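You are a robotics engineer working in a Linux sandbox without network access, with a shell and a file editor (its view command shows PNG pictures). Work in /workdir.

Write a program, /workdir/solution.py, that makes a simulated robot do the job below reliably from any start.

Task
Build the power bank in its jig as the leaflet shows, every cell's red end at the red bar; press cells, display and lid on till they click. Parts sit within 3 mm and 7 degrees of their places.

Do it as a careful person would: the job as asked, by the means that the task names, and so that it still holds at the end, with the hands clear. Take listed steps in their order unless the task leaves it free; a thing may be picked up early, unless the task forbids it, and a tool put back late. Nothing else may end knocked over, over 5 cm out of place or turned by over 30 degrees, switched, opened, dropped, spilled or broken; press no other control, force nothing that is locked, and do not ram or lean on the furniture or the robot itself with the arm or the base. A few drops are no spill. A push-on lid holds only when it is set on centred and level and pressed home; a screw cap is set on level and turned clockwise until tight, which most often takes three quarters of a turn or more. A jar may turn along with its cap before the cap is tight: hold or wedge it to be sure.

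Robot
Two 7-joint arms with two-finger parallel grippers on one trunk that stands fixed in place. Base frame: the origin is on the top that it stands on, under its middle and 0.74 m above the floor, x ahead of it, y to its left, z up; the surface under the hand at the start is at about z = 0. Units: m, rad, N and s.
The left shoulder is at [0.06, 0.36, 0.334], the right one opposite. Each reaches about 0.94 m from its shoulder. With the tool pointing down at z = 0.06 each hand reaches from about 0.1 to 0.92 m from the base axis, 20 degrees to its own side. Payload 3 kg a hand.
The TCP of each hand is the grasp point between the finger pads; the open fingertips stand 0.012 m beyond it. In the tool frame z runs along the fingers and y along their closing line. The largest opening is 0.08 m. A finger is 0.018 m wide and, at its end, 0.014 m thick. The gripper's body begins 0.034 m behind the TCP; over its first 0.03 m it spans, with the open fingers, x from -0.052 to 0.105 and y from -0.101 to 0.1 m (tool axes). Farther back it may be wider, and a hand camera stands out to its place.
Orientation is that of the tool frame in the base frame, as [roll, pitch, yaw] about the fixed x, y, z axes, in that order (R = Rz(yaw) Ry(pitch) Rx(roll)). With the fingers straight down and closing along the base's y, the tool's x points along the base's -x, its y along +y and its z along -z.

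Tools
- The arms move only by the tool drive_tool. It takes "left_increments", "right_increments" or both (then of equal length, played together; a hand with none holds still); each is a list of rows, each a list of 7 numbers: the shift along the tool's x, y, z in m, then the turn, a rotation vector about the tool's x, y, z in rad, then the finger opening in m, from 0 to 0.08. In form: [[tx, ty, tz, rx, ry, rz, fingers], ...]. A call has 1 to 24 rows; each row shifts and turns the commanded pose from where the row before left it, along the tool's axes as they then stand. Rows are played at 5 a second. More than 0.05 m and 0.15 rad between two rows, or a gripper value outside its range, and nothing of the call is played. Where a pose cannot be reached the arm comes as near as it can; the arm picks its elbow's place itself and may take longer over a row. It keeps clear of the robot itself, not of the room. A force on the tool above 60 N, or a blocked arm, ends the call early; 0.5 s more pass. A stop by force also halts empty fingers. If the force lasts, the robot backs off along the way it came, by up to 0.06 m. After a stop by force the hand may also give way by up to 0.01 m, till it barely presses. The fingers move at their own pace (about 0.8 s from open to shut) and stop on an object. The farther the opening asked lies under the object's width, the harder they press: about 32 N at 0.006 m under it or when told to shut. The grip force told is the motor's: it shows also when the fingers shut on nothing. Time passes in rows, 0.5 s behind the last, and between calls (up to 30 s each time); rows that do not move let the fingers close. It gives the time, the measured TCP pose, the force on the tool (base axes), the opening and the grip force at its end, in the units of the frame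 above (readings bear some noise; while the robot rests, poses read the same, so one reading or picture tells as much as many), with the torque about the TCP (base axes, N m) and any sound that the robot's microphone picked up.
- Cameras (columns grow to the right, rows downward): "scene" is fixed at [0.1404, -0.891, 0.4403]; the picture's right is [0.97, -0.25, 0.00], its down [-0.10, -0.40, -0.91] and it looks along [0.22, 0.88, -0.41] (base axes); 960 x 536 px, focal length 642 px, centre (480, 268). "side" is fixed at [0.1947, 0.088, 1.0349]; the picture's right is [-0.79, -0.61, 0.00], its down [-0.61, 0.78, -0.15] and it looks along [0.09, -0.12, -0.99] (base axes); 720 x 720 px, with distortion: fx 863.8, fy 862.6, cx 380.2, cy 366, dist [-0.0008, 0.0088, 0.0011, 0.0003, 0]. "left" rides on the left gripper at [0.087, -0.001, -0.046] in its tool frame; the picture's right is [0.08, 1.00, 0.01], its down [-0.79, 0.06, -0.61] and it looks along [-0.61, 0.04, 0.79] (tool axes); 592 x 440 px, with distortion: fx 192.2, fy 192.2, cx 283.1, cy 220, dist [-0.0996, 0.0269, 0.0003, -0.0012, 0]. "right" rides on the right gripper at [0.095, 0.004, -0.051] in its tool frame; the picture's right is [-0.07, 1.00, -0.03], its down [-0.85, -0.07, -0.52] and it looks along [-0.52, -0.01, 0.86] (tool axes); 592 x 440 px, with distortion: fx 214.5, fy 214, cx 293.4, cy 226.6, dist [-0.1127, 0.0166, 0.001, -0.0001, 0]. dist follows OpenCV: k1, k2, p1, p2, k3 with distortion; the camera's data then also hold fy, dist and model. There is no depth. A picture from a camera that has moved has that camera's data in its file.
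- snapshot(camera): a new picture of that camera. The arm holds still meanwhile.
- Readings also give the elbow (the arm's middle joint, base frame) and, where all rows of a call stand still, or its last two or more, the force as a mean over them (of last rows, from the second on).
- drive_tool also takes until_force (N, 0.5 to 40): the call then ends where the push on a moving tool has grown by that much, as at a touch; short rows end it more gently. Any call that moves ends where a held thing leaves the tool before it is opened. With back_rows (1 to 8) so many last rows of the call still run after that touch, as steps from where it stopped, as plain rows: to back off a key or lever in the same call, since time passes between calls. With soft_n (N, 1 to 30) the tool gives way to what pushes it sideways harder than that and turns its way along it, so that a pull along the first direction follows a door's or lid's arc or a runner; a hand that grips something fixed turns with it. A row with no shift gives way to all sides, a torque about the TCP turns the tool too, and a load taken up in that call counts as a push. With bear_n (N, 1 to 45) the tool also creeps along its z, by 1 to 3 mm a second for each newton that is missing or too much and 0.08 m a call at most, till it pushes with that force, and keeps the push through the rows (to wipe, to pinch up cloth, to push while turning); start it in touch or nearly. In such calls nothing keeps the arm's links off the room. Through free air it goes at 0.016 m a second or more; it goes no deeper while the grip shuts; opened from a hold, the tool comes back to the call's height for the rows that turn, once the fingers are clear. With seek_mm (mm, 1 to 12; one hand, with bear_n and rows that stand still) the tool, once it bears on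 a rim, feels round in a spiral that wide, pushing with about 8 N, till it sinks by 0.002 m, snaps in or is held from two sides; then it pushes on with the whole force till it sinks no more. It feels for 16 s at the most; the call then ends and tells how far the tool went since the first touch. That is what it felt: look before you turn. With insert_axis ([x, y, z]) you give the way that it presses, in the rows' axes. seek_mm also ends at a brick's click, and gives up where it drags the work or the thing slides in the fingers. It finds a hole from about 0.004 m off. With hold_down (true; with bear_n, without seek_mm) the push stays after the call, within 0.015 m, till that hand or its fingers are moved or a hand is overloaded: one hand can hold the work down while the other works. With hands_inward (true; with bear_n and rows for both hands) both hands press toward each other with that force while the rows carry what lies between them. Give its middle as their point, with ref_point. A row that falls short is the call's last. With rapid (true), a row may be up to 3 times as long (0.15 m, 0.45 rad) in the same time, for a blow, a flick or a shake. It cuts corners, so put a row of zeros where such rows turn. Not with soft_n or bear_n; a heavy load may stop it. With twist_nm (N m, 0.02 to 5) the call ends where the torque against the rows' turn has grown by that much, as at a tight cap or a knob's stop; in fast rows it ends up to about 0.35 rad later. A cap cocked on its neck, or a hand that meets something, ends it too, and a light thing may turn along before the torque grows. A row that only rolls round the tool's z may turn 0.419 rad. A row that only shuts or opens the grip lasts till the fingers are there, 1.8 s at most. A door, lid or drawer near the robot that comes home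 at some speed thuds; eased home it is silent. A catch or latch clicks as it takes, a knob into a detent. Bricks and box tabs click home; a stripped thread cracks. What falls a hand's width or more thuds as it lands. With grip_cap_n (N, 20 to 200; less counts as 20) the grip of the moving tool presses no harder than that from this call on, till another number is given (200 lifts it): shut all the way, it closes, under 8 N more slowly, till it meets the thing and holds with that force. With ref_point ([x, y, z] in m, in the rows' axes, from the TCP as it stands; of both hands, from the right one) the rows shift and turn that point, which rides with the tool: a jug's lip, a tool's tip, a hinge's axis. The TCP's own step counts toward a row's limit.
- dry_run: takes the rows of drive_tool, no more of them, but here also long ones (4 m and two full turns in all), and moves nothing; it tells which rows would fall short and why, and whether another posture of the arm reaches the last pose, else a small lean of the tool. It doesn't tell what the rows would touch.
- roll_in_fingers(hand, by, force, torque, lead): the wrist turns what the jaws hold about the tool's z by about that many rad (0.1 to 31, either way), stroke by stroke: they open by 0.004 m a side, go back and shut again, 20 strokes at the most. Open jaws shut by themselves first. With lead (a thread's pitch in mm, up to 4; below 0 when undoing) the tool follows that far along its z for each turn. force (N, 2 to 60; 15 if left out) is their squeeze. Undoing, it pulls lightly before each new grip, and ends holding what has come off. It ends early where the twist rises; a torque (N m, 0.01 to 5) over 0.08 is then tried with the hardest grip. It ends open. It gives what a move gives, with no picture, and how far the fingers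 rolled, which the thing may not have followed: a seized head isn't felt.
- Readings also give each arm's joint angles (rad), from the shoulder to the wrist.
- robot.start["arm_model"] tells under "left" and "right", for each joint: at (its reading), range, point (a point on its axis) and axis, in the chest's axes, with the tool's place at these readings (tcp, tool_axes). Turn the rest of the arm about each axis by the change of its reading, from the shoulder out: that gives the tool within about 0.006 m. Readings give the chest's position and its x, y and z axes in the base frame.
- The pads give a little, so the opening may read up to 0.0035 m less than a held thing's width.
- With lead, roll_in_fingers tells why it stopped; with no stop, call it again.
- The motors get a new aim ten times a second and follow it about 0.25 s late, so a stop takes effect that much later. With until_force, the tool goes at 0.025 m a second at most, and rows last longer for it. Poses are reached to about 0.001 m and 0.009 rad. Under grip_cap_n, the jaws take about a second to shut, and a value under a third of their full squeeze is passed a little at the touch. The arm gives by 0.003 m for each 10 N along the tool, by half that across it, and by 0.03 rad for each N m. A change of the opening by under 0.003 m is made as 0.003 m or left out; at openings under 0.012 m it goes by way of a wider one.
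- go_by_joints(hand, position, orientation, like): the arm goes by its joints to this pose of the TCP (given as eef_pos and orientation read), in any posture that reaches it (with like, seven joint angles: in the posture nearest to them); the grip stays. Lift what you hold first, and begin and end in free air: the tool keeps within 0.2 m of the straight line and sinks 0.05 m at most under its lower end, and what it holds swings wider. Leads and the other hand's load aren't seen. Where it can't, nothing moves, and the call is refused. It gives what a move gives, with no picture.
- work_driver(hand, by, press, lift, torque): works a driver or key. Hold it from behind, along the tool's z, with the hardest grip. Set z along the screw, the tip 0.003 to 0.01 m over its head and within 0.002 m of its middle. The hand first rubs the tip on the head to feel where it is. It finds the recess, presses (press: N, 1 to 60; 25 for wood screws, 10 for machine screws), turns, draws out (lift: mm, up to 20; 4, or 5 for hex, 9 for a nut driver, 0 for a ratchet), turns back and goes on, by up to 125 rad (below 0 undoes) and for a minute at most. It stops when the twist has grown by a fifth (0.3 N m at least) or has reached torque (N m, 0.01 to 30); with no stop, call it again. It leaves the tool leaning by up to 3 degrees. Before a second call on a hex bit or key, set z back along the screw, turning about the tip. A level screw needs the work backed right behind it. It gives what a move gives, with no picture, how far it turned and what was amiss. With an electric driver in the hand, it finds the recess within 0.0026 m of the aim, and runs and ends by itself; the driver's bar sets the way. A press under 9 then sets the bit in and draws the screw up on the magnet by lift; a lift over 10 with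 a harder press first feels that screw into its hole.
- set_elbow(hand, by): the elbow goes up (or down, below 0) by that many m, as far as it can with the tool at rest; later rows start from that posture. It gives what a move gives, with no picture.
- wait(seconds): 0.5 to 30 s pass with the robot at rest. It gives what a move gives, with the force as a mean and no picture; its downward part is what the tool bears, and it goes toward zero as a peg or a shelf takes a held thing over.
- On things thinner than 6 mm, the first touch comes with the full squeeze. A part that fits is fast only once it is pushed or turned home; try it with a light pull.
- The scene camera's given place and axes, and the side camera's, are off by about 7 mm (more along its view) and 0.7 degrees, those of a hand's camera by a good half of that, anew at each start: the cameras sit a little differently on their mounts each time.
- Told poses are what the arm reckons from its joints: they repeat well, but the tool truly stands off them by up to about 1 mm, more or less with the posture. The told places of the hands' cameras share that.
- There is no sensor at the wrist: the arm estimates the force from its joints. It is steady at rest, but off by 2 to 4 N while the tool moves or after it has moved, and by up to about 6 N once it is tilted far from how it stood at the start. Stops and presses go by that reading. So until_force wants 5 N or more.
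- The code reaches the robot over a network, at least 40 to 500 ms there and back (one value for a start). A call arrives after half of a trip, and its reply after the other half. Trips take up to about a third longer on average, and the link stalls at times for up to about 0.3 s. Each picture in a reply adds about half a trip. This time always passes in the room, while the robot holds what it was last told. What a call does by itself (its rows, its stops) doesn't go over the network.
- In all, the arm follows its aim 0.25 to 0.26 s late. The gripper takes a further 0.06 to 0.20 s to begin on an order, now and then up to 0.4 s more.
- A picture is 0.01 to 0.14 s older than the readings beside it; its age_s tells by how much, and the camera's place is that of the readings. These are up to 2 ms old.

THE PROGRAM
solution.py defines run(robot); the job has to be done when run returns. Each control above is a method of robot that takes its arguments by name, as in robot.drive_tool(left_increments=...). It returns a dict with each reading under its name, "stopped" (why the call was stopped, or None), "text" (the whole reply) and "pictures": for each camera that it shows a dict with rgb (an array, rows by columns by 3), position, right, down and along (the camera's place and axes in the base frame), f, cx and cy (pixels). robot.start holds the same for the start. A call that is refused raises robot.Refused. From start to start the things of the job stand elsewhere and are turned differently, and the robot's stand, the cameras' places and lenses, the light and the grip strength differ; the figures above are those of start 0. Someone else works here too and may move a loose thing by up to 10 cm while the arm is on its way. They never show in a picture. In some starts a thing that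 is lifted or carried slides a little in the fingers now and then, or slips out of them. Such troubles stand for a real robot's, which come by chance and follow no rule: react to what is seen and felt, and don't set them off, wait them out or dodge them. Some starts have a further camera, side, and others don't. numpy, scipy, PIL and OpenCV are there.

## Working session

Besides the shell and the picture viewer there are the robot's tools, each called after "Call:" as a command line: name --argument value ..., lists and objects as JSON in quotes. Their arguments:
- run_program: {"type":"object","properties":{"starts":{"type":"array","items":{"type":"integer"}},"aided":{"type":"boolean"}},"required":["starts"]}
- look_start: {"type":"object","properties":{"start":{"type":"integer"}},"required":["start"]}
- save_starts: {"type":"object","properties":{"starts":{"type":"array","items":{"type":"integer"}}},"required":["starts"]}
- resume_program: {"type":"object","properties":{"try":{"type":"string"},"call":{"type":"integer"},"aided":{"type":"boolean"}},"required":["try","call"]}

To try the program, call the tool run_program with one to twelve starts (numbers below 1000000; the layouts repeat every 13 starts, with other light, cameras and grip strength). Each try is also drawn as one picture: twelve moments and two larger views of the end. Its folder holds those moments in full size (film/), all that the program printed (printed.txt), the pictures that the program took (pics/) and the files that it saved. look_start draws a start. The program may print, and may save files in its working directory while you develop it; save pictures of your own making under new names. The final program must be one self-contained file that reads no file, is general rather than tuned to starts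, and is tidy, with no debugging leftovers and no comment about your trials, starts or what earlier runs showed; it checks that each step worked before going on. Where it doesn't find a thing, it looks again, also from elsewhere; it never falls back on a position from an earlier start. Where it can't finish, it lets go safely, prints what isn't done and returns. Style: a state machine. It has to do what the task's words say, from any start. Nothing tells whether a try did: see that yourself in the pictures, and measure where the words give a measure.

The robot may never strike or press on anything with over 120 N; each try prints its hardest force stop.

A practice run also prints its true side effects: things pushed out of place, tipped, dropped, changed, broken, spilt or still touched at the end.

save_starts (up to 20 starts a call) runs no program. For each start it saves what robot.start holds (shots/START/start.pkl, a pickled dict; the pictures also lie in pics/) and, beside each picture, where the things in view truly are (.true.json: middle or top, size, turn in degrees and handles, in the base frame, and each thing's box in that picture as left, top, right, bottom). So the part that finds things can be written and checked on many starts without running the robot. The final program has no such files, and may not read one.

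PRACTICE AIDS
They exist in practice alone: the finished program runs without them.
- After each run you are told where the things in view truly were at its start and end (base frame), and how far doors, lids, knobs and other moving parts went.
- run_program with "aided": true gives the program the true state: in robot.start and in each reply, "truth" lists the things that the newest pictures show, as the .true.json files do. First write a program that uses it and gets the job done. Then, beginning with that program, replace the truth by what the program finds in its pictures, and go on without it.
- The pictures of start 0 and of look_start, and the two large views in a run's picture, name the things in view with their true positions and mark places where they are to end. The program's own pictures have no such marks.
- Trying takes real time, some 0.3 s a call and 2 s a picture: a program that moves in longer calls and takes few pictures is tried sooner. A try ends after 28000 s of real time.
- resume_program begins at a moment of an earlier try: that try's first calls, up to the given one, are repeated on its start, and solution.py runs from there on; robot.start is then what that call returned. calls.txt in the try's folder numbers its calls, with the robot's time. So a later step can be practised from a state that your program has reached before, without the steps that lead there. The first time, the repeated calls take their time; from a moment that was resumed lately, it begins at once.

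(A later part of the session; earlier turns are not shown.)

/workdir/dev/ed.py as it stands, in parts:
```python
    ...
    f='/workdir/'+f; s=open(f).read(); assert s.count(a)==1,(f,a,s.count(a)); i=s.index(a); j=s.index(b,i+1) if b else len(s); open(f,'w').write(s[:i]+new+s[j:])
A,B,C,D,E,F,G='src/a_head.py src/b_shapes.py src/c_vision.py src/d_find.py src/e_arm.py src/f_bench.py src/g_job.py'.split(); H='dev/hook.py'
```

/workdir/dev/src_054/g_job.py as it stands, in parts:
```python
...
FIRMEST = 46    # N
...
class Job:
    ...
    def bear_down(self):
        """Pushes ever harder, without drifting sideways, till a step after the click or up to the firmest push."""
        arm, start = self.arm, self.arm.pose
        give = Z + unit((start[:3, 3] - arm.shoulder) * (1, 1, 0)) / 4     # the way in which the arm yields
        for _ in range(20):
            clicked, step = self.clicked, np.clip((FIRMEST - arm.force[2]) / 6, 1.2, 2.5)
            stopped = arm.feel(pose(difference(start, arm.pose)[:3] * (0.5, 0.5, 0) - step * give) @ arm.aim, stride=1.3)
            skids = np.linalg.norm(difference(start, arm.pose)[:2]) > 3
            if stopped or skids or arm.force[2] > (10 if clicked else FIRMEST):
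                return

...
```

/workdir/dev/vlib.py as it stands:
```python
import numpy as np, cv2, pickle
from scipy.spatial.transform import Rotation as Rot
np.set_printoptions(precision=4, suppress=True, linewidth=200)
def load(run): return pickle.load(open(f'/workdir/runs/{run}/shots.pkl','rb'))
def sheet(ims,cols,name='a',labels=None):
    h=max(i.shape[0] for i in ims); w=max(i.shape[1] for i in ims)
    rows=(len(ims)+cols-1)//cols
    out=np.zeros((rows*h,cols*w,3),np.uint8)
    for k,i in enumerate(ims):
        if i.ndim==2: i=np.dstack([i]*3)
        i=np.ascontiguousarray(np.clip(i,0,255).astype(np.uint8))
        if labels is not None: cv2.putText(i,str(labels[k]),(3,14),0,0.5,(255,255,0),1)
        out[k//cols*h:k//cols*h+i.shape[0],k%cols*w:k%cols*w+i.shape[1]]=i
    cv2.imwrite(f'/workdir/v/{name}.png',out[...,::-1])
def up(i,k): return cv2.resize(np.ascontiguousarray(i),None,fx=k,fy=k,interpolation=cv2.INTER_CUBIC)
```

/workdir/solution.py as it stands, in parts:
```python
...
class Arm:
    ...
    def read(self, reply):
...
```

```bash
cd /workdir && python - <<'E'
p='src/g_job.py'; s=open(p).read()
a='"""Pushes ever harder, without drifting sideways, till a step after the click or up to the firmest push."""'
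b='"""Pushes ever harder, without drifting sideways, up to the click or the firmest push. An easy click gets a step more."""'
c='arm.force[2] > (10 if clicked else FIRMEST)'; d='arm.force[2] > (10 if clicked else 25 if self.clicked else FIRMEST)'
assert s.count(a)==1 and s.count(c)==1
open(p,'w').write(s.replace(a,b).replace(c,d))
E
./mk.sh final && cp solution.py dev/final_056.py && rm -rf dev/src_056 && cp -r src dev/src_056 && diff dev/final_054.py solution.py
```

```text
2510 solution.py
2144c2144
<         """Pushes ever harder, without drifting sideways, till a step after the click or up to the firmest push."""
---
>         """Pushes ever harder, without drifting sideways, up to the click or the firmest push. An easy click gets a step more."""
2151c2151
<             if stopped or skids or arm.force[2] > (10 if clicked else FIRMEST):
---
>             if stopped or skids or arm.force[2] > (10 if clicked else 25 if self.clicked else FIRMEST):
```

Call:
run_program --starts '[192,193,194,195,209,201,216]'

```text
start 192: the program ran to its end; ended at 962 s after 796 calls; force stops 0; side effects: none; picture: runs/056_start192/film.png
truly, at the start (base frame, m): power bank shell middle [0.427, -0.087, 0.004], turned -98.0 degrees; red contact bar middle [0.454, 0.188, 0.005], turned -85.0 degrees; black contact bar middle [0.412, 0.185, 0.005], turned -85.0 degrees; power bank board middle [0.355, -0.244, 0.009], turned -95.0 degrees; port plate middle [0.218, -0.245, 0.007], turned -5.0 degrees; cell strap middle [0.274, -0.28, 0.005], turned -93.0 degrees; lamp reflector middle [0.166, -0.154, -0.002], turned -158.0 degrees; power button middle [0.159, -0.229, -0.001], turned 12.0 degrees; round cell middle [0.335, 0.234, 0.006], turned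 -85.0 degrees; round cell middle [0.339, 0.18, 0.006], turned -85.0 degrees; round cell middle [0.344, 0.125, 0.006], turned -85.0 degrees; round cell middle [0.263, 0.316, 0.002], turned 127.0 degrees; round cell middle [0.166, 0.203, 0.004], turned -130.0 degrees; round cell middle [0.226, 0.024, 0.002], turned 176.0 degrees; charge display middle [0.532, -0.354, -0.002], turned -82.0 degrees; power bank lid middle [0.345, -0.42, 0.01], turned -25.0 degrees
truly, at the end (base frame, m): power bank shell middle [0.303, -0.064, 0.013], turned -95.0 degrees; red contact bar middle [0.341, -0.042, 0.012], turned -95.0 degrees; black contact bar middle [0.27, -0.036, 0.012], turned -95.0 degrees; power bank board middle [0.298, -0.134, 0.015], turned -94.0 degrees; port plate middle [0.295, -0.158, 0.014], turned -95.0 degrees; cell strap middle [0.306, -0.039, 0.023], turned -95.0 degrees; lamp reflector middle [0.314, -0.145, 0.017], turned -82.0 degrees; power button middle [0.282, -0.121, 0.022], turned 67.0 degrees; round cell middle [0.305, -0.05, 0.012], turned -95.0 degrees; round cell middle [0.307, -0.027, 0.012], turned -95.0 degrees; round cell middle [0.311, 0.02, 0.012], turned -95.0 degrees; round cell middle [0.301, -0.096, 0.012], turned -95.0 degrees; round cell middle [0.303, -0.073, 0.012], turned -95.0 degrees; round cell middle [0.309, -0.003, 0.012], turned 85.0 degrees; charge display middle [0.307, -0.123, 0.017], turned -94.0 degrees; power bank lid middle [0.303, -0.064, 0.029], turned -95.0 degrees

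start 193: the program ran to its end; ended at 954 s after 806 calls; force stops 0; side effects: none; picture: runs/056_start193/film.png
truly, at the start (base frame, m): power bank shell middle [0.397, 0.016, 0.005], turned -94.0 degrees; red contact bar middle [0.463, 0.221, 0.006], turned -88.0 degrees; black contact bar middle [0.424, 0.22, 0.006], turned -88.0 degrees; power bank board middle [0.371, -0.157, 0.01], turned -88.0 degrees; port plate middle [0.244, -0.174, 0.008], turned 2.0 degrees; cell strap middle [0.302, -0.204, 0.006], turned -88.0 degrees; lamp reflector middle [0.163, 0.02, -0.001], turned 74.0 degrees; power button middle [0.323, -0.316, 0.001], turned -66.0 degrees; round cell middle [0.449, 0.36, 0.003], turned -162.0 degrees; round cell middle [0.355, 0.219, 0.007], turned -88.0 degrees; round cell middle [0.356, 0.168, 0.007], turned -88.0 degrees; round cell middle [0.29, 0.291, 0.007], turned 5.0 degrees; round cell middle [0.112, 0.11, 0.003], turned -16.0 degrees; round cell middle [0.258, 0.165, 0.007], turned -88.0 degrees; charge display middle [0.362, -0.353, -0.001], turned -120.0 degrees; power bank lid middle [0.453, -0.199, 0.019], turned -88.0 degrees
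truly, at the end (base frame, m): power bank shell middle [0.293, 0.006, 0.013], turned -88.0 degrees; red contact bar middle [0.325, 0.03, 0.012], turned -88.0 degrees; black contact bar middle [0.258, 0.028, 0.012], turned -89.0 degrees; power bank board middle [0.295, -0.059, 0.016], turned -88.0 degrees; port plate middle [0.295, -0.083, 0.014], turned -89.0 degrees; cell strap middle [0.293, 0.031, 0.023], turned -88.0 degrees; lamp reflector middle [0.312, -0.069, 0.017], turned 157.0 degrees; power button middle [0.279, -0.049, 0.022], turned 25.0 degrees; round cell middle [0.292, 0.041, 0.013], turned -89.0 degrees; round cell middle [0.291, 0.063, 0.013], turned -88.0 degrees; round cell middle [0.29, 0.084, 0.013], turned -88.0 degrees; round cell middle [0.293, -0.003, 0.013], turned -89.0 degrees; round cell middle [0.293, -0.025, 0.013], turned -88.0 degrees; round cell middle [0.292, 0.019, 0.013], turned -89.0 degrees; charge display middle [0.302, -0.048, 0.017], turned -88.0 degrees; power bank lid middle [0.293, 0.006, 0.028], turned -89.0 degrees
Setback: the cell isn't where it was

start 194: the program ran to its end; ended at 904 s after 760 calls; force stops 0; side effects: none; picture: runs/056_start194/film.png
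truly, at the start (base frame, m): power bank shell middle [0.424, -0.042, 0.009], turned -93.0 degrees; red contact bar middle [0.398, 0.198, 0.01], turned -81.0 degrees; black contact bar middle [0.359, 0.192, 0.01], turned -81.0 degrees; power bank board middle [0.391, -0.264, 0.014], turned -82.0 degrees; port plate middle [0.267, -0.294, 0.012], turned 8.0 degrees; cell strap middle [0.328, -0.317, 0.01], turned -82.0 degrees; lamp reflector middle [0.353, -0.44, 0.003], turned 93.0 degrees; power button middle [0.171, -0.243, 0.005], turned -107.0 degrees; round cell middle [0.284, 0.233, 0.011], turned -81.0 degrees; round cell middle [0.291, 0.182, 0.011], turned -81.0 degrees; round cell middle [0.234, 0.121, 0.011], turned 91.0 degrees; round cell middle [0.187, 0.218, 0.011], turned -81.0 degrees; round cell middle [0.097, 0.112, 0.007], turned -132.0 degrees; round cell middle [0.18, -0.154, 0.007], turned 156.0 degrees; charge display middle [0.335, -0.242, 0.007], turned 34.0 degrees; power bank lid middle [0.521, -0.371, 0.015], turned 7.0 degrees
truly, at the end (base frame, m): power bank shell middle [0.3, -0.081, 0.017], turned -84.0 degrees; red contact bar middle [0.331, -0.055, 0.016], turned -84.0 degrees; black contact bar middle [0.264, -0.061, 0.016], turned -84.0 degrees; power bank board middle [0.307, -0.146, 0.019], turned -85.0 degrees; port plate middle [0.309, -0.169, 0.018], turned -84.0 degrees; cell strap middle [0.298, -0.057, 0.027], turned -84.0 degrees; lamp reflector middle [0.323, -0.155, 0.021], turned -162.0 degrees; power button middle [0.29, -0.137, 0.026], turned -39.0 degrees; round cell middle [0.294, -0.025, 0.017], turned -84.0 degrees; round cell middle [0.292, -0.003, 0.017], turned -84.0 degrees; round cell middle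 [0.303, -0.111, 0.017], turned -85.0 degrees; round cell middle [0.299, -0.068, 0.017], turned -84.0 degrees; round cell middle [0.301, -0.09, 0.017], turned -84.0 degrees; round cell middle [0.297, -0.046, 0.016], turned -84.0 degrees; charge display middle [0.313, -0.134, 0.021], turned 96.0 degrees; power bank lid middle [0.3, -0.081, 0.032], turned -84.0 degrees

start 195: the program ran to its end; ended at 922 s after 766 calls; force stops 0; side effects: none; picture: runs/056_start195/film.png
truly, at the start (base frame, m): power bank shell middle [0.453, -0.061, 0.011], turned -91.0 degrees; red contact bar middle [0.451, 0.163, 0.012], turned -84.0 degrees; black contact bar middle [0.412, 0.158, 0.012], turned -84.0 degrees; power bank board middle [0.391, -0.222, 0.016], turned -84.0 degrees; port plate middle [0.264, -0.249, 0.014], turned 6.0 degrees; cell strap middle [0.325, -0.274, 0.012], turned -84.0 degrees; lamp reflector middle [0.248, -0.212, 0.009], turned 105.0 degrees; power button middle [0.35, -0.374, 0.007], turned 166.0 degrees; round cell middle [0.392, 0.309, 0.009], turned -90.0 degrees; round cell middle [0.343, 0.151, 0.013], turned -84.0 degrees; round cell middle [0.401, 0.041, 0.009], turned 116.0 degrees; round cell middle [0.232, 0.288, 0.009], turned 134.0 degrees; round cell middle [0.245, 0.14, 0.013], turned -84.0 degrees; round cell middle [0.209, 0.057, 0.013], turned 17.0 degrees; charge display middle [0.344, -0.456, 0.005], turned 12.0 degrees; power bank lid middle [0.282, -0.073, 0.022], turned -166.0 degrees
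truly, at the end (base frame, m): power bank shell middle [0.298, -0.065, 0.019], turned -84.0 degrees; red contact bar middle [0.329, -0.038, 0.018], turned -84.0 degrees; black contact bar middle [0.262, -0.046, 0.018], turned -84.0 degrees; power bank board middle [0.306, -0.131, 0.022], turned -84.0 degrees; port plate middle [0.308, -0.154, 0.02], turned -84.0 degrees; cell strap middle [0.297, -0.041, 0.029], turned -84.0 degrees; lamp reflector middle [0.323, -0.139, 0.023], turned -107.0 degrees; power button middle [0.289, -0.122, 0.028], turned 174.0 degrees; round cell middle [0.292, -0.008, 0.019], turned -83.0 degrees; round cell middle [0.29, 0.014, 0.019], turned -84.0 degrees; round cell middle [0.299, -0.074, 0.019], turned -84.0 degrees; round cell middle [0.302, -0.095, 0.019], turned -83.0 degrees; round cell middle [0.297, -0.052, 0.019], turned -83.0 degrees; round cell middle [0.295, -0.03, 0.019], turned -84.0 degrees; charge display middle [0.312, -0.119, 0.023], turned 96.0 degrees; power bank lid middle [0.298, -0.065, 0.034], turned -84.0 degrees

start 209: the program ran to its end; ended at 1222 s after 1006 calls; force stops 0; side effects: none; picture: runs/056_start209/film.png
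truly, at the start (base frame, m): power bank shell middle [0.413, -0.166, 0.006], turned -88.0 degrees; red contact bar middle [0.466, 0.049, 0.007], turned -87.0 degrees; black contact bar middle [0.425, 0.046, 0.007], turned -86.0 degrees; power bank board middle [0.381, -0.331, 0.011], turned -86.0 degrees; port plate middle [0.248, -0.352, 0.009], turned 4.0 degrees; cell strap middle [0.31, -0.382, 0.007], turned -86.0 degrees; lamp reflector middle [0.078, -0.225, 0.0], turned 49.0 degrees; power button middle [0.229, -0.523, 0.002], turned -3.0 degrees; round cell middle [0.255, 0.192, 0.004], turned 142.0 degrees; round cell middle [0.352, 0.042, 0.008], turned -86.0 degrees; round cell middle [0.481, -0.023, 0.008], turned -13.0 degrees; round cell middle [0.144, -0.067, 0.004], turned 138.0 degrees; round cell middle [0.249, 0.036, 0.008], turned -86.0 degrees; round cell middle [0.236, -0.043, 0.008], turned 105.0 degrees; charge display middle [0.228, -0.224, 0.0], turned -178.0 degrees; power bank lid middle [0.491, -0.47, 0.015], turned -6.0 degrees
truly, at the end (base frame, m): power bank shell middle [0.297, -0.172, 0.015], turned -86.0 degrees; red contact bar middle [0.331, -0.145, 0.014], turned -87.0 degrees; black contact bar middle [0.26, -0.149, 0.014], turned -86.0 degrees; power bank board middle [0.302, -0.241, 0.017], turned -88.0 degrees; port plate middle [0.303, -0.265, 0.016], turned -86.0 degrees; cell strap middle [0.295, -0.146, 0.025], turned 94.0 degrees; lamp reflector middle [0.32, -0.251, 0.019], turned 42.0 degrees; power button middle [0.285, -0.23, 0.024], turned 72.0 degrees; round cell middle [0.298, -0.181, 0.014], turned -86.0 degrees; round cell middle [0.292, -0.089, 0.014], turned -86.0 degrees; round cell middle [0.295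, -0.135, 0.014], turned -87.0 degrees; round cell middle [0.299, -0.203, 0.014], turned -87.0 degrees; round cell middle [0.294, -0.112, 0.014], turned -86.0 degrees; round cell middle [0.297, -0.158, 0.014], turned -86.0 degrees; charge display middle [0.31, -0.229, 0.019], turned 92.0 degrees; power bank lid middle [0.297, -0.172, 0.03], turned -87.0 degrees
Setback: the cell isn't where it was
Setback: the left arm was stopped: out of reach

start 201: the program ran to its end; ended at 1179 s after 828 calls; force stops 0; side effects: none; picture: runs/056_start201/film.png
truly, at the start (base frame, m): power bank shell middle [0.446, -0.065, 0.002], turned -98.0 degrees; red contact bar middle [0.462, 0.194, 0.003], turned -102.0 degrees; black contact bar middle [0.421, 0.203, 0.003], turned -102.0 degrees; power bank board middle [0.354, -0.207, 0.007], turned -97.0 degrees; port plate middle [0.217, -0.204, 0.005], turned -7.0 degrees; cell strap middle [0.273, -0.245, 0.003], turned -97.0 degrees; lamp reflector middle [0.31, -0.155, 0.004], turned 81.0 degrees; power button middle [0.158, -0.399, -0.003], turned -121.0 degrees; round cell middle [0.313, 0.281, 0.004], turned 170.0 degrees; round cell middle [0.349, 0.218, 0.004], turned -102.0 degrees; round cell middle [0.393, 0.047, 0.0], turned -28.0 degrees; round cell middle [0.286, 0.324, 0.003], turned 20.0 degrees; round cell middle [0.172, 0.245, 0.002], turned 84.0 degrees; round cell middle [0.196, 0.115, 0.0], turned 125.0 degrees; charge display middle [0.13, -0.055, -0.005], turned 85.0 degrees; power bank lid middle [0.375, -0.396, 0.011], turned 71.0 degrees
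truly, at the end (base frame, m): power bank shell middle [0.299, -0.037, 0.011], turned -97.0 degrees; red contact bar middle [0.338, -0.016, 0.01], turned -97.0 degrees; black contact bar middle [0.266, -0.007, 0.01], turned -97.0 degrees; power bank board middle [0.291, -0.106, 0.013], turned -97.0 degrees; port plate middle [0.288, -0.131, 0.011], turned -97.0 degrees; cell strap middle [0.303, -0.01, 0.021], turned -97.0 degrees; lamp reflector middle [0.307, -0.119, 0.015], turned 74.0 degrees; power button middle [0.276, -0.093, 0.02], turned -145.0 degrees; round cell middle [0.3, -0.023, 0.01], turned 83.0 degrees; round cell middle [0.306, 0.023, 0.01], turned -97.0 degrees; round cell middle [0.309, 0.047, 0.01], turned -97.0 degrees; round cell middle [0.295, -0.069, 0.01], turned -97.0 degrees; round cell middle [0.298, -0.046, 0.01], turned -97.0 degrees; round cell middle [0.303, 0.0, 0.01], turned 83.0 degrees; charge display middle [0.3, -0.096, 0.015], turned -96.0 degrees; power bank lid middle [0.299, -0.037, 0.026], turned -97.0 degrees
Setback: the right arm was stopped: out of reach

start 216: the program ran to its end; ended at 1222 s after 967 calls; force stops 0; side effects: none; picture: runs/056_start216/film.png
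truly, at the start (base frame, m): power bank shell middle [0.457, -0.075, 0.008], turned -90.0 degrees; red contact bar middle [0.525, 0.123, 0.009], turned -95.0 degrees; black contact bar middle [0.483, 0.127, 0.009], turned -95.0 degrees; power bank board middle [0.383, -0.238, 0.013], turned -95.0 degrees; port plate middle [0.245, -0.24, 0.011], turned -5.0 degrees; cell strap middle [0.303, -0.279, 0.009], turned -95.0 degrees; lamp reflector middle [0.434, -0.415, 0.001], turned -93.0 degrees; power button middle [0.548, -0.295, 0.003], turned -126.0 degrees; round cell middle [0.431, 0.236, 0.008], turned 46.0 degrees; round cell middle [0.409, 0.134, 0.01], turned -95.0 degrees; round cell middle [0.404, 0.079, 0.01], turned -95.0 degrees; round cell middle [0.337, 0.289, 0.005], turned -75.0 degrees; round cell middle [0.123, 0.15, 0.005], turned 18.0 degrees; round cell middle [0.187, 0.075, 0.005], turned 18.0 degrees; power bank lid middle [0.26, -0.411, 0.014], turned -57.0 degrees; leaflet middle [0.643, 0.011, 0.129], turned -94.0 degrees
truly, at the end (base frame, m): power bank shell middle [0.322, -0.07, 0.016], turned -95.0 degrees; red contact bar middle [0.36, -0.048, 0.015], turned -95.0 degrees; black contact bar middle [0.289, -0.041, 0.015], turned -95.0 degrees; power bank board middle [0.316, -0.14, 0.019], turned -94.0 degrees; port plate middle [0.314, -0.165, 0.017], turned -95.0 degrees; cell strap middle [0.325, -0.044, 0.027], turned -95.0 degrees; lamp reflector middle [0.333, -0.152, 0.021], turned -48.0 degrees; power button middle [0.3, -0.127, 0.026], turned -89.0 degrees; round cell middle [0.325, -0.032, 0.016], turned 85.0 degrees; round cell middle [0.327, -0.009, 0.016], turned -95.0 degrees; round cell middle [0.329, 0.014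, 0.016], turned -95.0 degrees; round cell middle [0.321, -0.079, 0.016], turned -95.0 degrees; round cell middle [0.319, -0.103, 0.016], turned -95.0 degrees; round cell middle [0.323, -0.056, 0.016], turned -95.0 degrees; power bank lid middle [0.322, -0.07, 0.032], turned -95.0 degrees; phone battery middle [0.361, 0.505, 0.01], turned -95.0 degrees
Setback: the right arm was stopped: stopped in row 4 (right hand): the held thing left the tool; the commanded pose is now the measured one
Setback: the cell isn't where it was
```

```bash
cd /workdir/dev && python t105.py 056 -8 192:303,-64 193:293,6 194:300,-81 195:298,-65 209:297,-172 201:299,-37 216:322,-70; grep -n "^SAME" -A3 ../solution.py; grep -n -i "strap" ../solution.py | head -20
```

```text
None
1674:SAME = {"cell": [pose(turn=turn * Y) for turn in (0, 0.3, -0.3, 0.6, -0.6, 0.9, -0.9)], "button": SPINS,
1675-        "reflector": SPINS, "strap": SPINS[::18], "display": SPINS[::18]}
1676-
1677-# A part, the part it sits in and where, how far above its seat it can first touch, and how far above it may end.
108:STRAP = (55.4, 8.85, 2.4)
109:STRAP_HOLE = (44.2, 2.03)
371:def strap_shape():
373:    s.box((-STRAP[0], -STRAP[1], 0), STRAP, RED)
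375:        s.disc(np.array([side * STRAP_HOLE[0], 0, STRAP[2]]), STRAP_HOLE[1], RED, hole=True)
468:          "board": board_shape(), "port plate": plate_shape(), "cell": cell_shape(), "strap": strap_shape(),
1044:    "strap": (patch_of(RED, *STRAP[:2], 4), turns(180, 4)),
1150:         "display": (2 * X, X, Y), "reflector": (X,), "button": (X,), "strap": (Y / 5,), "cell": (X / 4, -X / 4)}
1442:KIT = {"lid": 1, "shell": 1, "board": 1, "strap": 1, "cell": 6, "red bar": 1, "black bar": 1, "port plate": 1,
1572:            level = self.level + (7 if kind in ("board", "strap") else 4)
1645:    "strap": [Grip((x, 0, z), Y, 2 * STRAP[1], 3, abs(x) / 40 + z + 0.8) for x in (0, 20, -20) for z in (-0.8, 0.9)],
1675:        "reflector": SPINS, "strap": SPINS[::18], "display": SPINS[::18]}
1685:         Step("strap", "shell", (BAYS_X, 0, SHELL[4] + 2 * CELL[0]), 3, 1.5),/workdir/dev/t105.py:9: RuntimeWarning: overflow encountered in cast
  uv=cv2.projectPoints(q.reshape(-1,3),np.zeros(3),np.zeros(3),K,np.array(j['dist'],float))[0].reshape(*P.shape[:2],2).astype(np.float32)
```

View /workdir/v/a.png

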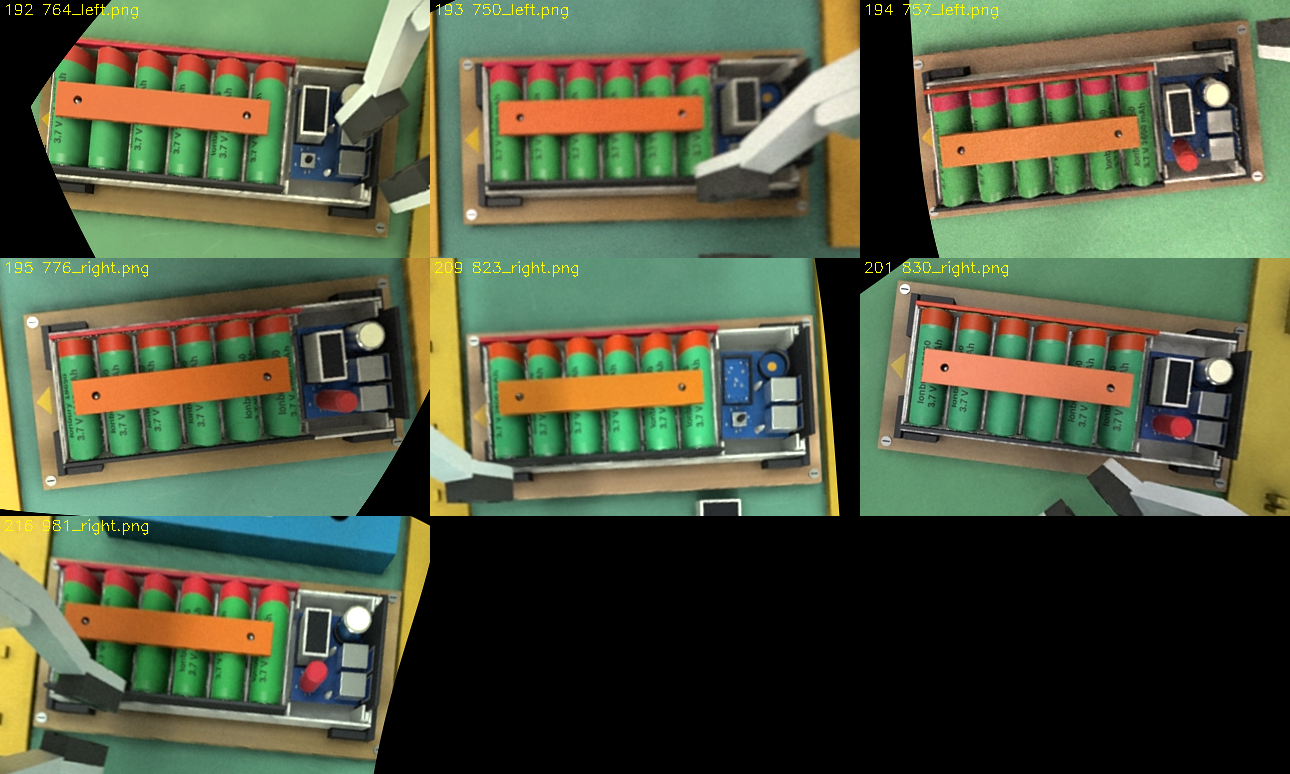

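Call:
run_program --starts '[197,198,199,200,202,204]'

```text
start 197: the program ran to its end; ended at 1351 s after 918 calls; force stops 0; side effects: none; picture: runs/057_start197/film.png
truly, at the start (base frame, m): power bank shell middle [0.463, 0.022, 0.008], turned -101.0 degrees; red contact bar middle [0.515, 0.235, 0.009], turned -94.0 degrees; black contact bar middle [0.477, 0.238, 0.009], turned -94.0 degrees; power bank board middle [0.38, -0.129, 0.012], turned -100.0 degrees; port plate middle [0.256, -0.121, 0.011], turned -10.0 degrees; cell strap middle [0.306, -0.16, 0.009], turned -100.0 degrees; lamp reflector middle [0.408, -0.3, 0.002], turned 50.0 degrees; power button middle [0.124, -0.074, 0.003], turned 153.0 degrees; round cell middle [0.321, 0.386, 0.006], turned -108.0 degrees; round cell middle [0.41, 0.243, 0.01], turned -94.0 degrees; round cell middle [0.407, 0.193, 0.01], turned -94.0 degrees; round cell middle [0.159, 0.243, 0.006], turned 33.0 degrees; round cell middle [0.242, 0.221, 0.008], turned -75.0 degrees; round cell middle [0.214, 0.134, 0.006], turned -150.0 degrees; charge display middle [0.551, -0.24, 0.002], turned 17.0 degrees; power bank lid middle [0.318, -0.308, 0.013], turned 62.0 degrees
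truly, at the end (base frame, m): power bank shell middle [0.33, 0.037, 0.015], turned -94.0 degrees; red contact bar middle [0.364, 0.058, 0.015], turned -94.0 degrees; black contact bar middle [0.298, 0.061, 0.015], turned -94.0 degrees; power bank board middle [0.326, -0.026, 0.018], turned -94.0 degrees; port plate middle [0.324, -0.049, 0.016], turned -94.0 degrees; cell strap middle [0.332, 0.06, 0.025], turned -93.0 degrees; lamp reflector middle [0.341, -0.037, 0.019], turned 121.0 degrees; power button middle [0.312, -0.015, 0.024], turned 138.0 degrees; round cell middle [0.329, 0.028, 0.015], turned -94.0 degrees; round cell middle [0.333, 0.092, 0.015], turned -94.0 degrees; round cell middle [0.334, 0.113, 0.015], turned -93.0 degrees; round cell middle [0.328, 0.007, 0.015], turned -94.0 degrees; round cell middle [0.33, 0.05, 0.015], turned -94.0 degrees; round cell middle [0.332, 0.071, 0.015], turned -94.0 degrees; charge display middle [0.334, -0.016, 0.02], turned 84.0 degrees; power bank lid middle [0.33, 0.037, 0.03], turned -94.0 degrees
Setback: the left arm was stopped: stopped in row 8 (left hand): the held thing left the tool; the commanded pose is now the measured one
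Setback: the shell isn't where it was
Setback: the right arm was stopped: stopped in row 12 (right hand): the held thing left the tool; the commanded pose is now the measured one
Setback: the left hand has no clear way
Setback: the right arm was stopped: stopped in row 11 (right hand): the held thing left the tool; the commanded pose is now the measured one

start 198: the program ran to its end; ended at 892 s after 743 calls; force stops 0; side effects: none; picture: runs/057_start198/film.png
truly, at the start (base frame, m): power bank shell middle [0.495, -0.021, 0.005], turned -89.0 degrees; red contact bar middle [0.504, 0.192, 0.006], turned -88.0 degrees; black contact bar middle [0.465, 0.19, 0.006], turned -88.0 degrees; power bank board middle [0.416, -0.187, 0.009], turned -88.0 degrees; port plate middle [0.287, -0.205, 0.008], turned 2.0 degrees; cell strap middle [0.346, -0.235, 0.006], turned -88.0 degrees; lamp reflector middle [0.204, -0.22, -0.001], turned 176.0 degrees; power button middle [0.346, -0.39, 0.0], turned -94.0 degrees; round cell middle [0.393, 0.239, 0.007], turned -88.0 degrees; round cell middle [0.395, 0.188, 0.007], turned -88.0 degrees; round cell middle [0.529, 0.125, 0.006], turned 159.0 degrees; round cell middle [0.2, 0.267, 0.003], turned 152.0 degrees; round cell middle [0.134, 0.081, 0.003], turned 13.0 degrees; round cell middle [0.324, 0.11, 0.007], turned 90.0 degrees; charge display middle [0.411, -0.145, 0.0], turned -85.0 degrees; power bank lid middle [0.499, -0.229, 0.019], turned -88.0 degrees
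truly, at the end (base frame, m): power bank shell middle [0.336, -0.026, 0.013], turned -88.0 degrees; red contact bar middle [0.369, -0.001, 0.012], turned -88.0 degrees; black contact bar middle [0.301, -0.003, 0.012], turned -88.0 degrees; power bank board middle [0.338, -0.092, 0.015], turned -89.0 degrees; port plate middle [0.339, -0.116, 0.014], turned -88.0 degrees; cell strap middle [0.334, -0.001, 0.023], turned -87.0 degrees; lamp reflector middle [0.355, -0.102, 0.017], turned -104.0 degrees; power button middle [0.322, -0.081, 0.022], turned 27.0 degrees; round cell middle [0.333, 0.032, 0.012], turned -88.0 degrees; round cell middle [0.333, 0.054, 0.012], turned -88.0 degrees; round cell middle [0.336, -0.034, 0.012], turned -88.0 degrees; round cell middle [0.337, -0.056, 0.013], turned -87.0 degrees; round cell middle [0.334, 0.01, 0.012], turned -87.0 degrees; round cell middle [0.335, -0.012, 0.012], turned -88.0 degrees; charge display middle [0.346, -0.081, 0.017], turned -90.0 degrees; power bank lid middle [0.336, -0.026, 0.028], turned -88.0 degrees

start 199: the program ran to its end; ended at 1193 s after 759 calls; force stops 0; side effects: none; picture: runs/057_start199/film.png
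truly, at the start (base frame, m): power bank shell middle [0.461, -0.002, 0.002], turned -88.0 degrees; red contact bar middle [0.491, 0.217, 0.003], turned -91.0 degrees; black contact bar middle [0.449, 0.218, 0.003], turned -91.0 degrees; power bank board middle [0.375, -0.154, 0.007], turned -91.0 degrees; port plate middle [0.238, -0.165, 0.005], turned -1.0 degrees; cell strap middle [0.298, -0.2, 0.003], turned -91.0 degrees; lamp reflector middle [0.218, -0.211, 0.0], turned -79.0 degrees; power button middle [0.23, 0.073, -0.003], turned 102.0 degrees; round cell middle [0.427, 0.36, 0.0], turned -126.0 degrees; round cell middle [0.375, 0.22, 0.004], turned -91.0 degrees; round cell middle [0.374, 0.165, 0.004], turned -91.0 degrees; round cell middle [0.277, 0.347, -0.001], turned -131.0 degrees; round cell middle [0.27, 0.221, 0.004], turned -91.0 degrees; round cell middle [0.269, 0.167, 0.004], turned -91.0 degrees; charge display middle [0.144, -0.16, -0.005], turned 96.0 degrees; power bank lid middle [0.387, -0.334, 0.008], turned 14.0 degrees
truly, at the end (base frame, m): power bank shell middle [0.303, 0.011, 0.011], turned -91.0 degrees; red contact bar middle [0.339, 0.035, 0.01], turned -91.0 degrees; black contact bar middle [0.267, 0.036, 0.01], turned -91.0 degrees; power bank board middle [0.302, -0.059, 0.013], turned -90.0 degrees; port plate middle [0.301, -0.085, 0.011], turned -91.0 degrees; cell strap middle [0.303, 0.036, 0.021], turned -91.0 degrees; lamp reflector middle [0.32, -0.07, 0.015], turned -172.0 degrees; power button middle [0.285, -0.048, 0.02], turned 19.0 degrees; round cell middle [0.304, 0.095, 0.01], turned -91.0 degrees; round cell middle [0.303, 0.048, 0.01], turned -91.0 degrees; round cell middle [0.304, 0.071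, 0.01], turned -91.0 degrees; round cell middle [0.302, -0.022, 0.01], turned -91.0 degrees; round cell middle [0.302, 0.001, 0.01], turned -91.0 degrees; round cell middle [0.303, 0.025, 0.01], turned -92.0 degrees; charge display middle [0.31, -0.048, 0.015], turned 88.0 degrees; power bank lid middle [0.303, 0.011, 0.026], turned -91.0 degrees

start 200: the program ran to its end; ended at 950 s after 810 calls; force stops 0; side effects: none; picture: runs/057_start200/film.png
truly, at the start (base frame, m): power bank shell middle [0.447, 0.035, 0.003], turned -90.0 degrees; red contact bar middle [0.463, 0.232, 0.004], turned -89.0 degrees; black contact bar middle [0.425, 0.232, 0.004], turned -89.0 degrees; power bank board middle [0.369, -0.146, 0.008], turned -89.0 degrees; port plate middle [0.245, -0.16, 0.006], turned 1.0 degrees; cell strap middle [0.301, -0.19, 0.004], turned -89.0 degrees; lamp reflector middle [0.147, -0.118, -0.003], turned 91.0 degrees; power button middle [0.213, -0.077, -0.001], turned 84.0 degrees; round cell middle [0.318, 0.368, 0.001], turned 147.0 degrees; round cell middle [0.358, 0.231, 0.005], turned -89.0 degrees; round cell middle [0.338, 0.141, 0.003], turned -115.0 degrees; round cell middle [0.176, 0.258, 0.001], turned 61.0 degrees; round cell middle [0.066, 0.14, 0.001], turned -91.0 degrees; round cell middle [0.164, 0.041, 0.001], turned 68.0 degrees; charge display middle [0.368, -0.072, -0.003], turned -166.0 degrees; power bank lid middle [0.395, -0.323, 0.008], turned 145.0 degrees
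truly, at the end (base frame, m): power bank shell middle [0.293, 0.019, 0.011], turned -89.0 degrees; red contact bar middle [0.325, 0.042, 0.01], turned -89.0 degrees; black contact bar middle [0.26, 0.041, 0.01], turned -89.0 degrees; power bank board middle [0.293, -0.044, 0.013], turned -90.0 degrees; port plate middle [0.294, -0.067, 0.012], turned -89.0 degrees; cell strap middle [0.293, 0.043, 0.02], turned -89.0 degrees; lamp reflector middle [0.309, -0.054, 0.015], turned -157.0 degrees; power button middle [0.278, -0.034, 0.019], turned -28.0 degrees; round cell middle [0.293, 0.011, 0.01], turned -89.0 degrees; round cell middle [0.292, 0.075, 0.01], turned -89.0 degrees; round cell middle [0.292, 0.096, 0.01], turned -89.0 degrees; round cell middle [0.293, -0.01, 0.01], turned 91.0 degrees; round cell middle [0.293, 0.032, 0.01], turned -89.0 degrees; round cell middle [0.292, 0.053, 0.01], turned -90.0 degrees; charge display middle [0.301, -0.034, 0.015], turned -89.0 degrees; power bank lid middle [0.293, 0.02, 0.027], turned -89.0 degrees
Setback: the left hand has no clear way

start 202: the program ran to its end; ended at 1119 s after 932 calls; force stops 1, the hardest at 74 N; side effects: none; picture: runs/057_start202/film.png
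truly, at the start (base frame, m): power bank shell middle [0.458, -0.008, 0.003], turned -104.0 degrees; red contact bar middle [0.491, 0.195, 0.004], turned -87.0 degrees; black contact bar middle [0.453, 0.194, 0.004], turned -87.0 degrees; power bank board middle [0.357, -0.197, 0.007], turned -84.0 degrees; port plate middle [0.236, -0.223, 0.006], turned 6.0 degrees; cell strap middle [0.294, -0.247, 0.004], turned -84.0 degrees; lamp reflector middle [0.249, -0.028, -0.003], turned 29.0 degrees; power button middle [0.203, -0.103, -0.001], turned 59.0 degrees; round cell middle [0.299, 0.299, 0.001], turned 114.0 degrees; round cell middle [0.386, 0.191, 0.005], turned -87.0 degrees; round cell middle [0.354, 0.109, 0.004], turned -57.0 degrees; round cell middle [0.181, 0.229, 0.001], turned 135.0 degrees; round cell middle [0.291, 0.187, 0.005], turned -88.0 degrees; round cell middle [0.195, 0.055, 0.001], turned -66.0 degrees; charge display middle [0.212, -0.371, -0.003], turned 118.0 degrees; power bank lid middle [0.439, -0.231, 0.016], turned -84.0 degrees
truly, at the end (base frame, m): power bank shell middle [0.328, -0.022, 0.011], turned -87.0 degrees; red contact bar middle [0.359, 0.002, 0.01], turned -87.0 degrees; black contact bar middle [0.295, 0.0, 0.01], turned -87.0 degrees; power bank board middle [0.331, -0.085, 0.013], turned -88.0 degrees; port plate middle [0.332, -0.107, 0.011], turned -87.0 degrees; cell strap middle [0.327, 0.002, 0.02], turned -88.0 degrees; lamp reflector middle [0.347, -0.094, 0.014], turned -62.0 degrees; power button middle [0.316, -0.075, 0.019], turned 151.0 degrees; round cell middle [0.328, -0.03, 0.01], turned -88.0 degrees; round cell middle [0.325, 0.054, 0.01], turned -87.0 degrees; round cell middle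 [0.326, 0.033, 0.01], turned -88.0 degrees; round cell middle [0.329, -0.051, 0.01], turned -87.0 degrees; round cell middle [0.327, 0.012, 0.01], turned -88.0 degrees; round cell middle [0.328, -0.009, 0.01], turned -88.0 degrees; charge display middle [0.339, -0.074, 0.015], turned -88.0 degrees; power bank lid middle [0.328, -0.022, 0.025], turned -87.0 degrees
Setback: the cell isn't where it was

start 204: the program ran to its end; ended at 859 s after 764 calls; force stops 1, the hardest at 63 N; side effects: none; picture: runs/057_start204/film.png
truly, at the start (base frame, m): power bank shell middle [0.156, 0.014, 0.008], turned 102.0 degrees; red contact bar middle [0.447, 0.232, 0.009], turned -86.0 degrees; black contact bar middle [0.408, 0.229, 0.009], turned -86.0 degrees; power bank board middle [0.374, -0.151, 0.013], turned -86.0 degrees; port plate middle [0.249, -0.173, 0.011], turned 4.0 degrees; cell strap middle [0.308, -0.2, 0.009], turned -86.0 degrees; lamp reflector middle [0.401, -0.34, 0.002], turned -112.0 degrees; power button middle [0.392, 0.076, 0.004], turned 106.0 degrees; round cell middle [0.389, 0.372, 0.006], turned -42.0 degrees; round cell middle [0.34, 0.224, 0.01], turned -86.0 degrees; round cell middle [0.333, 0.152, 0.01], turned 96.0 degrees; round cell middle [0.278, 0.373, 0.006], turned -43.0 degrees; round cell middle [0.143, 0.2, 0.006], turned -167.0 degrees; round cell middle [0.247, 0.166, 0.01], turned -86.0 degrees; charge display middle [0.181, -0.285, 0.002], turned 130.0 degrees; power bank lid middle [0.46, -0.284, 0.017], turned 9.0 degrees
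truly, at the end (base frame, m): power bank shell middle [0.288, 0.009, 0.016], turned -86.0 degrees; red contact bar middle [0.319, 0.034, 0.015], turned -86.0 degrees; black contact bar middle [0.253, 0.029, 0.015], turned -86.0 degrees; power bank board middle [0.293, -0.056, 0.019], turned -86.0 degrees; port plate middle [0.294, -0.079, 0.017], turned -86.0 degrees; cell strap middle [0.286, 0.033, 0.026], turned -85.0 degrees; lamp reflector middle [0.31, -0.065, 0.02], turned -118.0 degrees; power button middle [0.277, -0.046, 0.025], turned 149.0 degrees; round cell middle [0.282, 0.086, 0.016], turned -86.0 degrees; round cell middle [0.284, 0.065, 0.016], turned -86.0 degrees; round cell middle [0.288, 0.0, 0.016], turned -86.0 degrees; round cell middle [0.287, 0.022, 0.016], turned -86.0 degrees; round cell middle [0.29, -0.021, 0.016], turned -85.0 degrees; round cell middle [0.285, 0.043, 0.016], turned -86.0 degrees; charge display middle [0.3, -0.045, 0.02], turned -85.0 degrees; power bank lid middle [0.288, 0.009, 0.031], turned -86.0 degrees
```

```bash
cd /workdir/dev && cmp ../solution.py final_056.py && echo same; python t105.py 057 -8 197:330,37 198:336,-26 199:303,11 200:293,19 202:328,-22 204:288,9 2>/dev/null; cd ..; tail -75 runs/057_start200/calls.txt | awk '{printf "%s %s %s; ",$1,$2,substr($4,1,5)}'; echo; echo; tail -45 runs/054_start174/calls.txt | awk '{printf "%s %s %s; ",$1,$2,substr($4,1,5)}'; echo; ls runs/057_start200/pics | sort -n | tail -8
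```

```text
same
None
736 855.4 drive; 737 856.6 drive; 738 856.7 snaps; 739 858.1 drive; 740 858.2 dry_r; 741 862.8 drive; 742 862.8 snaps; 743 864.3 drive; 744 865.7 drive; 745 867.0 drive; 746 868.4 drive; 747 870.4 drive; 748 871.4 drive; 749 872.8 drive; 750 872.9 dry_r; 751 874.6 drive; 752 874.7 snaps; 753 874.9 dry_r; 754 876.9 drive; 755 876.9 snaps; 756 877.2 dry_r; 757 877.3 dry_r; 758 882.8 drive; 759 884.0 drive; 760 884.1 snaps; 761 884.2 dry_r; 762 888.6 drive; 763 888.7 snaps; 764 889.0 dry_r; 765 893.7 drive; 766 893.8 snaps; 767 895.4 drive; 768 897.0 drive; 769 898.1 drive; 770 898.2 snaps; 771 899.7 drive; 772 899.8 dry_r; 773 903.9 drive; 774 904.0 snaps; 775 905.5 drive; 776 906.9 drive; 777 908.2 drive; 778 909.6 drive; 779 912.8 drive; 780 914.4 drive; 781 915.8 drive; 782 917.0 drive; 783 917.0 dry_r; 784 918.0 drive; 785 920.2 drive; 786 921.2 drive; 787 922.2 drive; 788 923.8 drive; 789 925.1 drive; 790 925.2 dry_r; 791 926.6 drive; 792 929.0 drive; 793 930.0 drive; 794 931.0 drive; 795 932.6 drive; 796 933.5 drive; 797 933.6 dry_r; 798 935.4 drive; 799 937.7 drive; 800 938.7 drive; 801 939.7 drive; 802 941.2 drive; 803 941.3 dry_r; 804 943.3 drive; 805 943.4 snaps; 806 943.5 dry_r; 807 945.5 drive; 808 945.6 snaps; 809 945.8 dry_r; 810 949.6 drive; 

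785 1105.9 dry_r; 786 1106.2 dry_r; 787 1111.8 drive; 788 1113.2 drive; 789 1113.6 snaps; 790 1114.1 dry_r; 791 1118.7 drive; 792 1119.0 snaps; 793 1119.6 dry_r; 794 1124.6 drive; 795 1125.0 snaps; 796 1126.9 drive; 797 1128.5 drive; 798 1130.5 drive; 799 1131.9 drive; 800 1132.2 snaps; 801 1134.0 drive; 802 1134.3 dry_r; 803 1138.7 drive; 804 1139.9 drive; 805 1140.2 snaps; 806 1142.0 drive; 807 1143.7 drive; 808 1145.3 drive; 809 1146.9 drive; 810 1150.1 drive; 811 1151.7 drive; 812 1153.3 drive; 813 1154.5 drive; 814 1154.9 dry_r; 815 1155.9 drive; 816 1158.3 drive; 817 1159.5 drive; 818 1160.7 drive; 819 1162.0 drive; 820 1164.0 drive; 821 1164.3 dry_r; 822 1166.1 drive; 823 1166.4 snaps; 824 1166.9 dry_r; 825 1169.1 drive; 826 1169.4 snaps; 827 1170.0 dry_r; 828 1173.8 drive; 829 1174.8 drive; 
821_right.json
821_right.png
825_right.json
825_right.png
857_right.json
857_right.png
860_right.json
860_right.png
```

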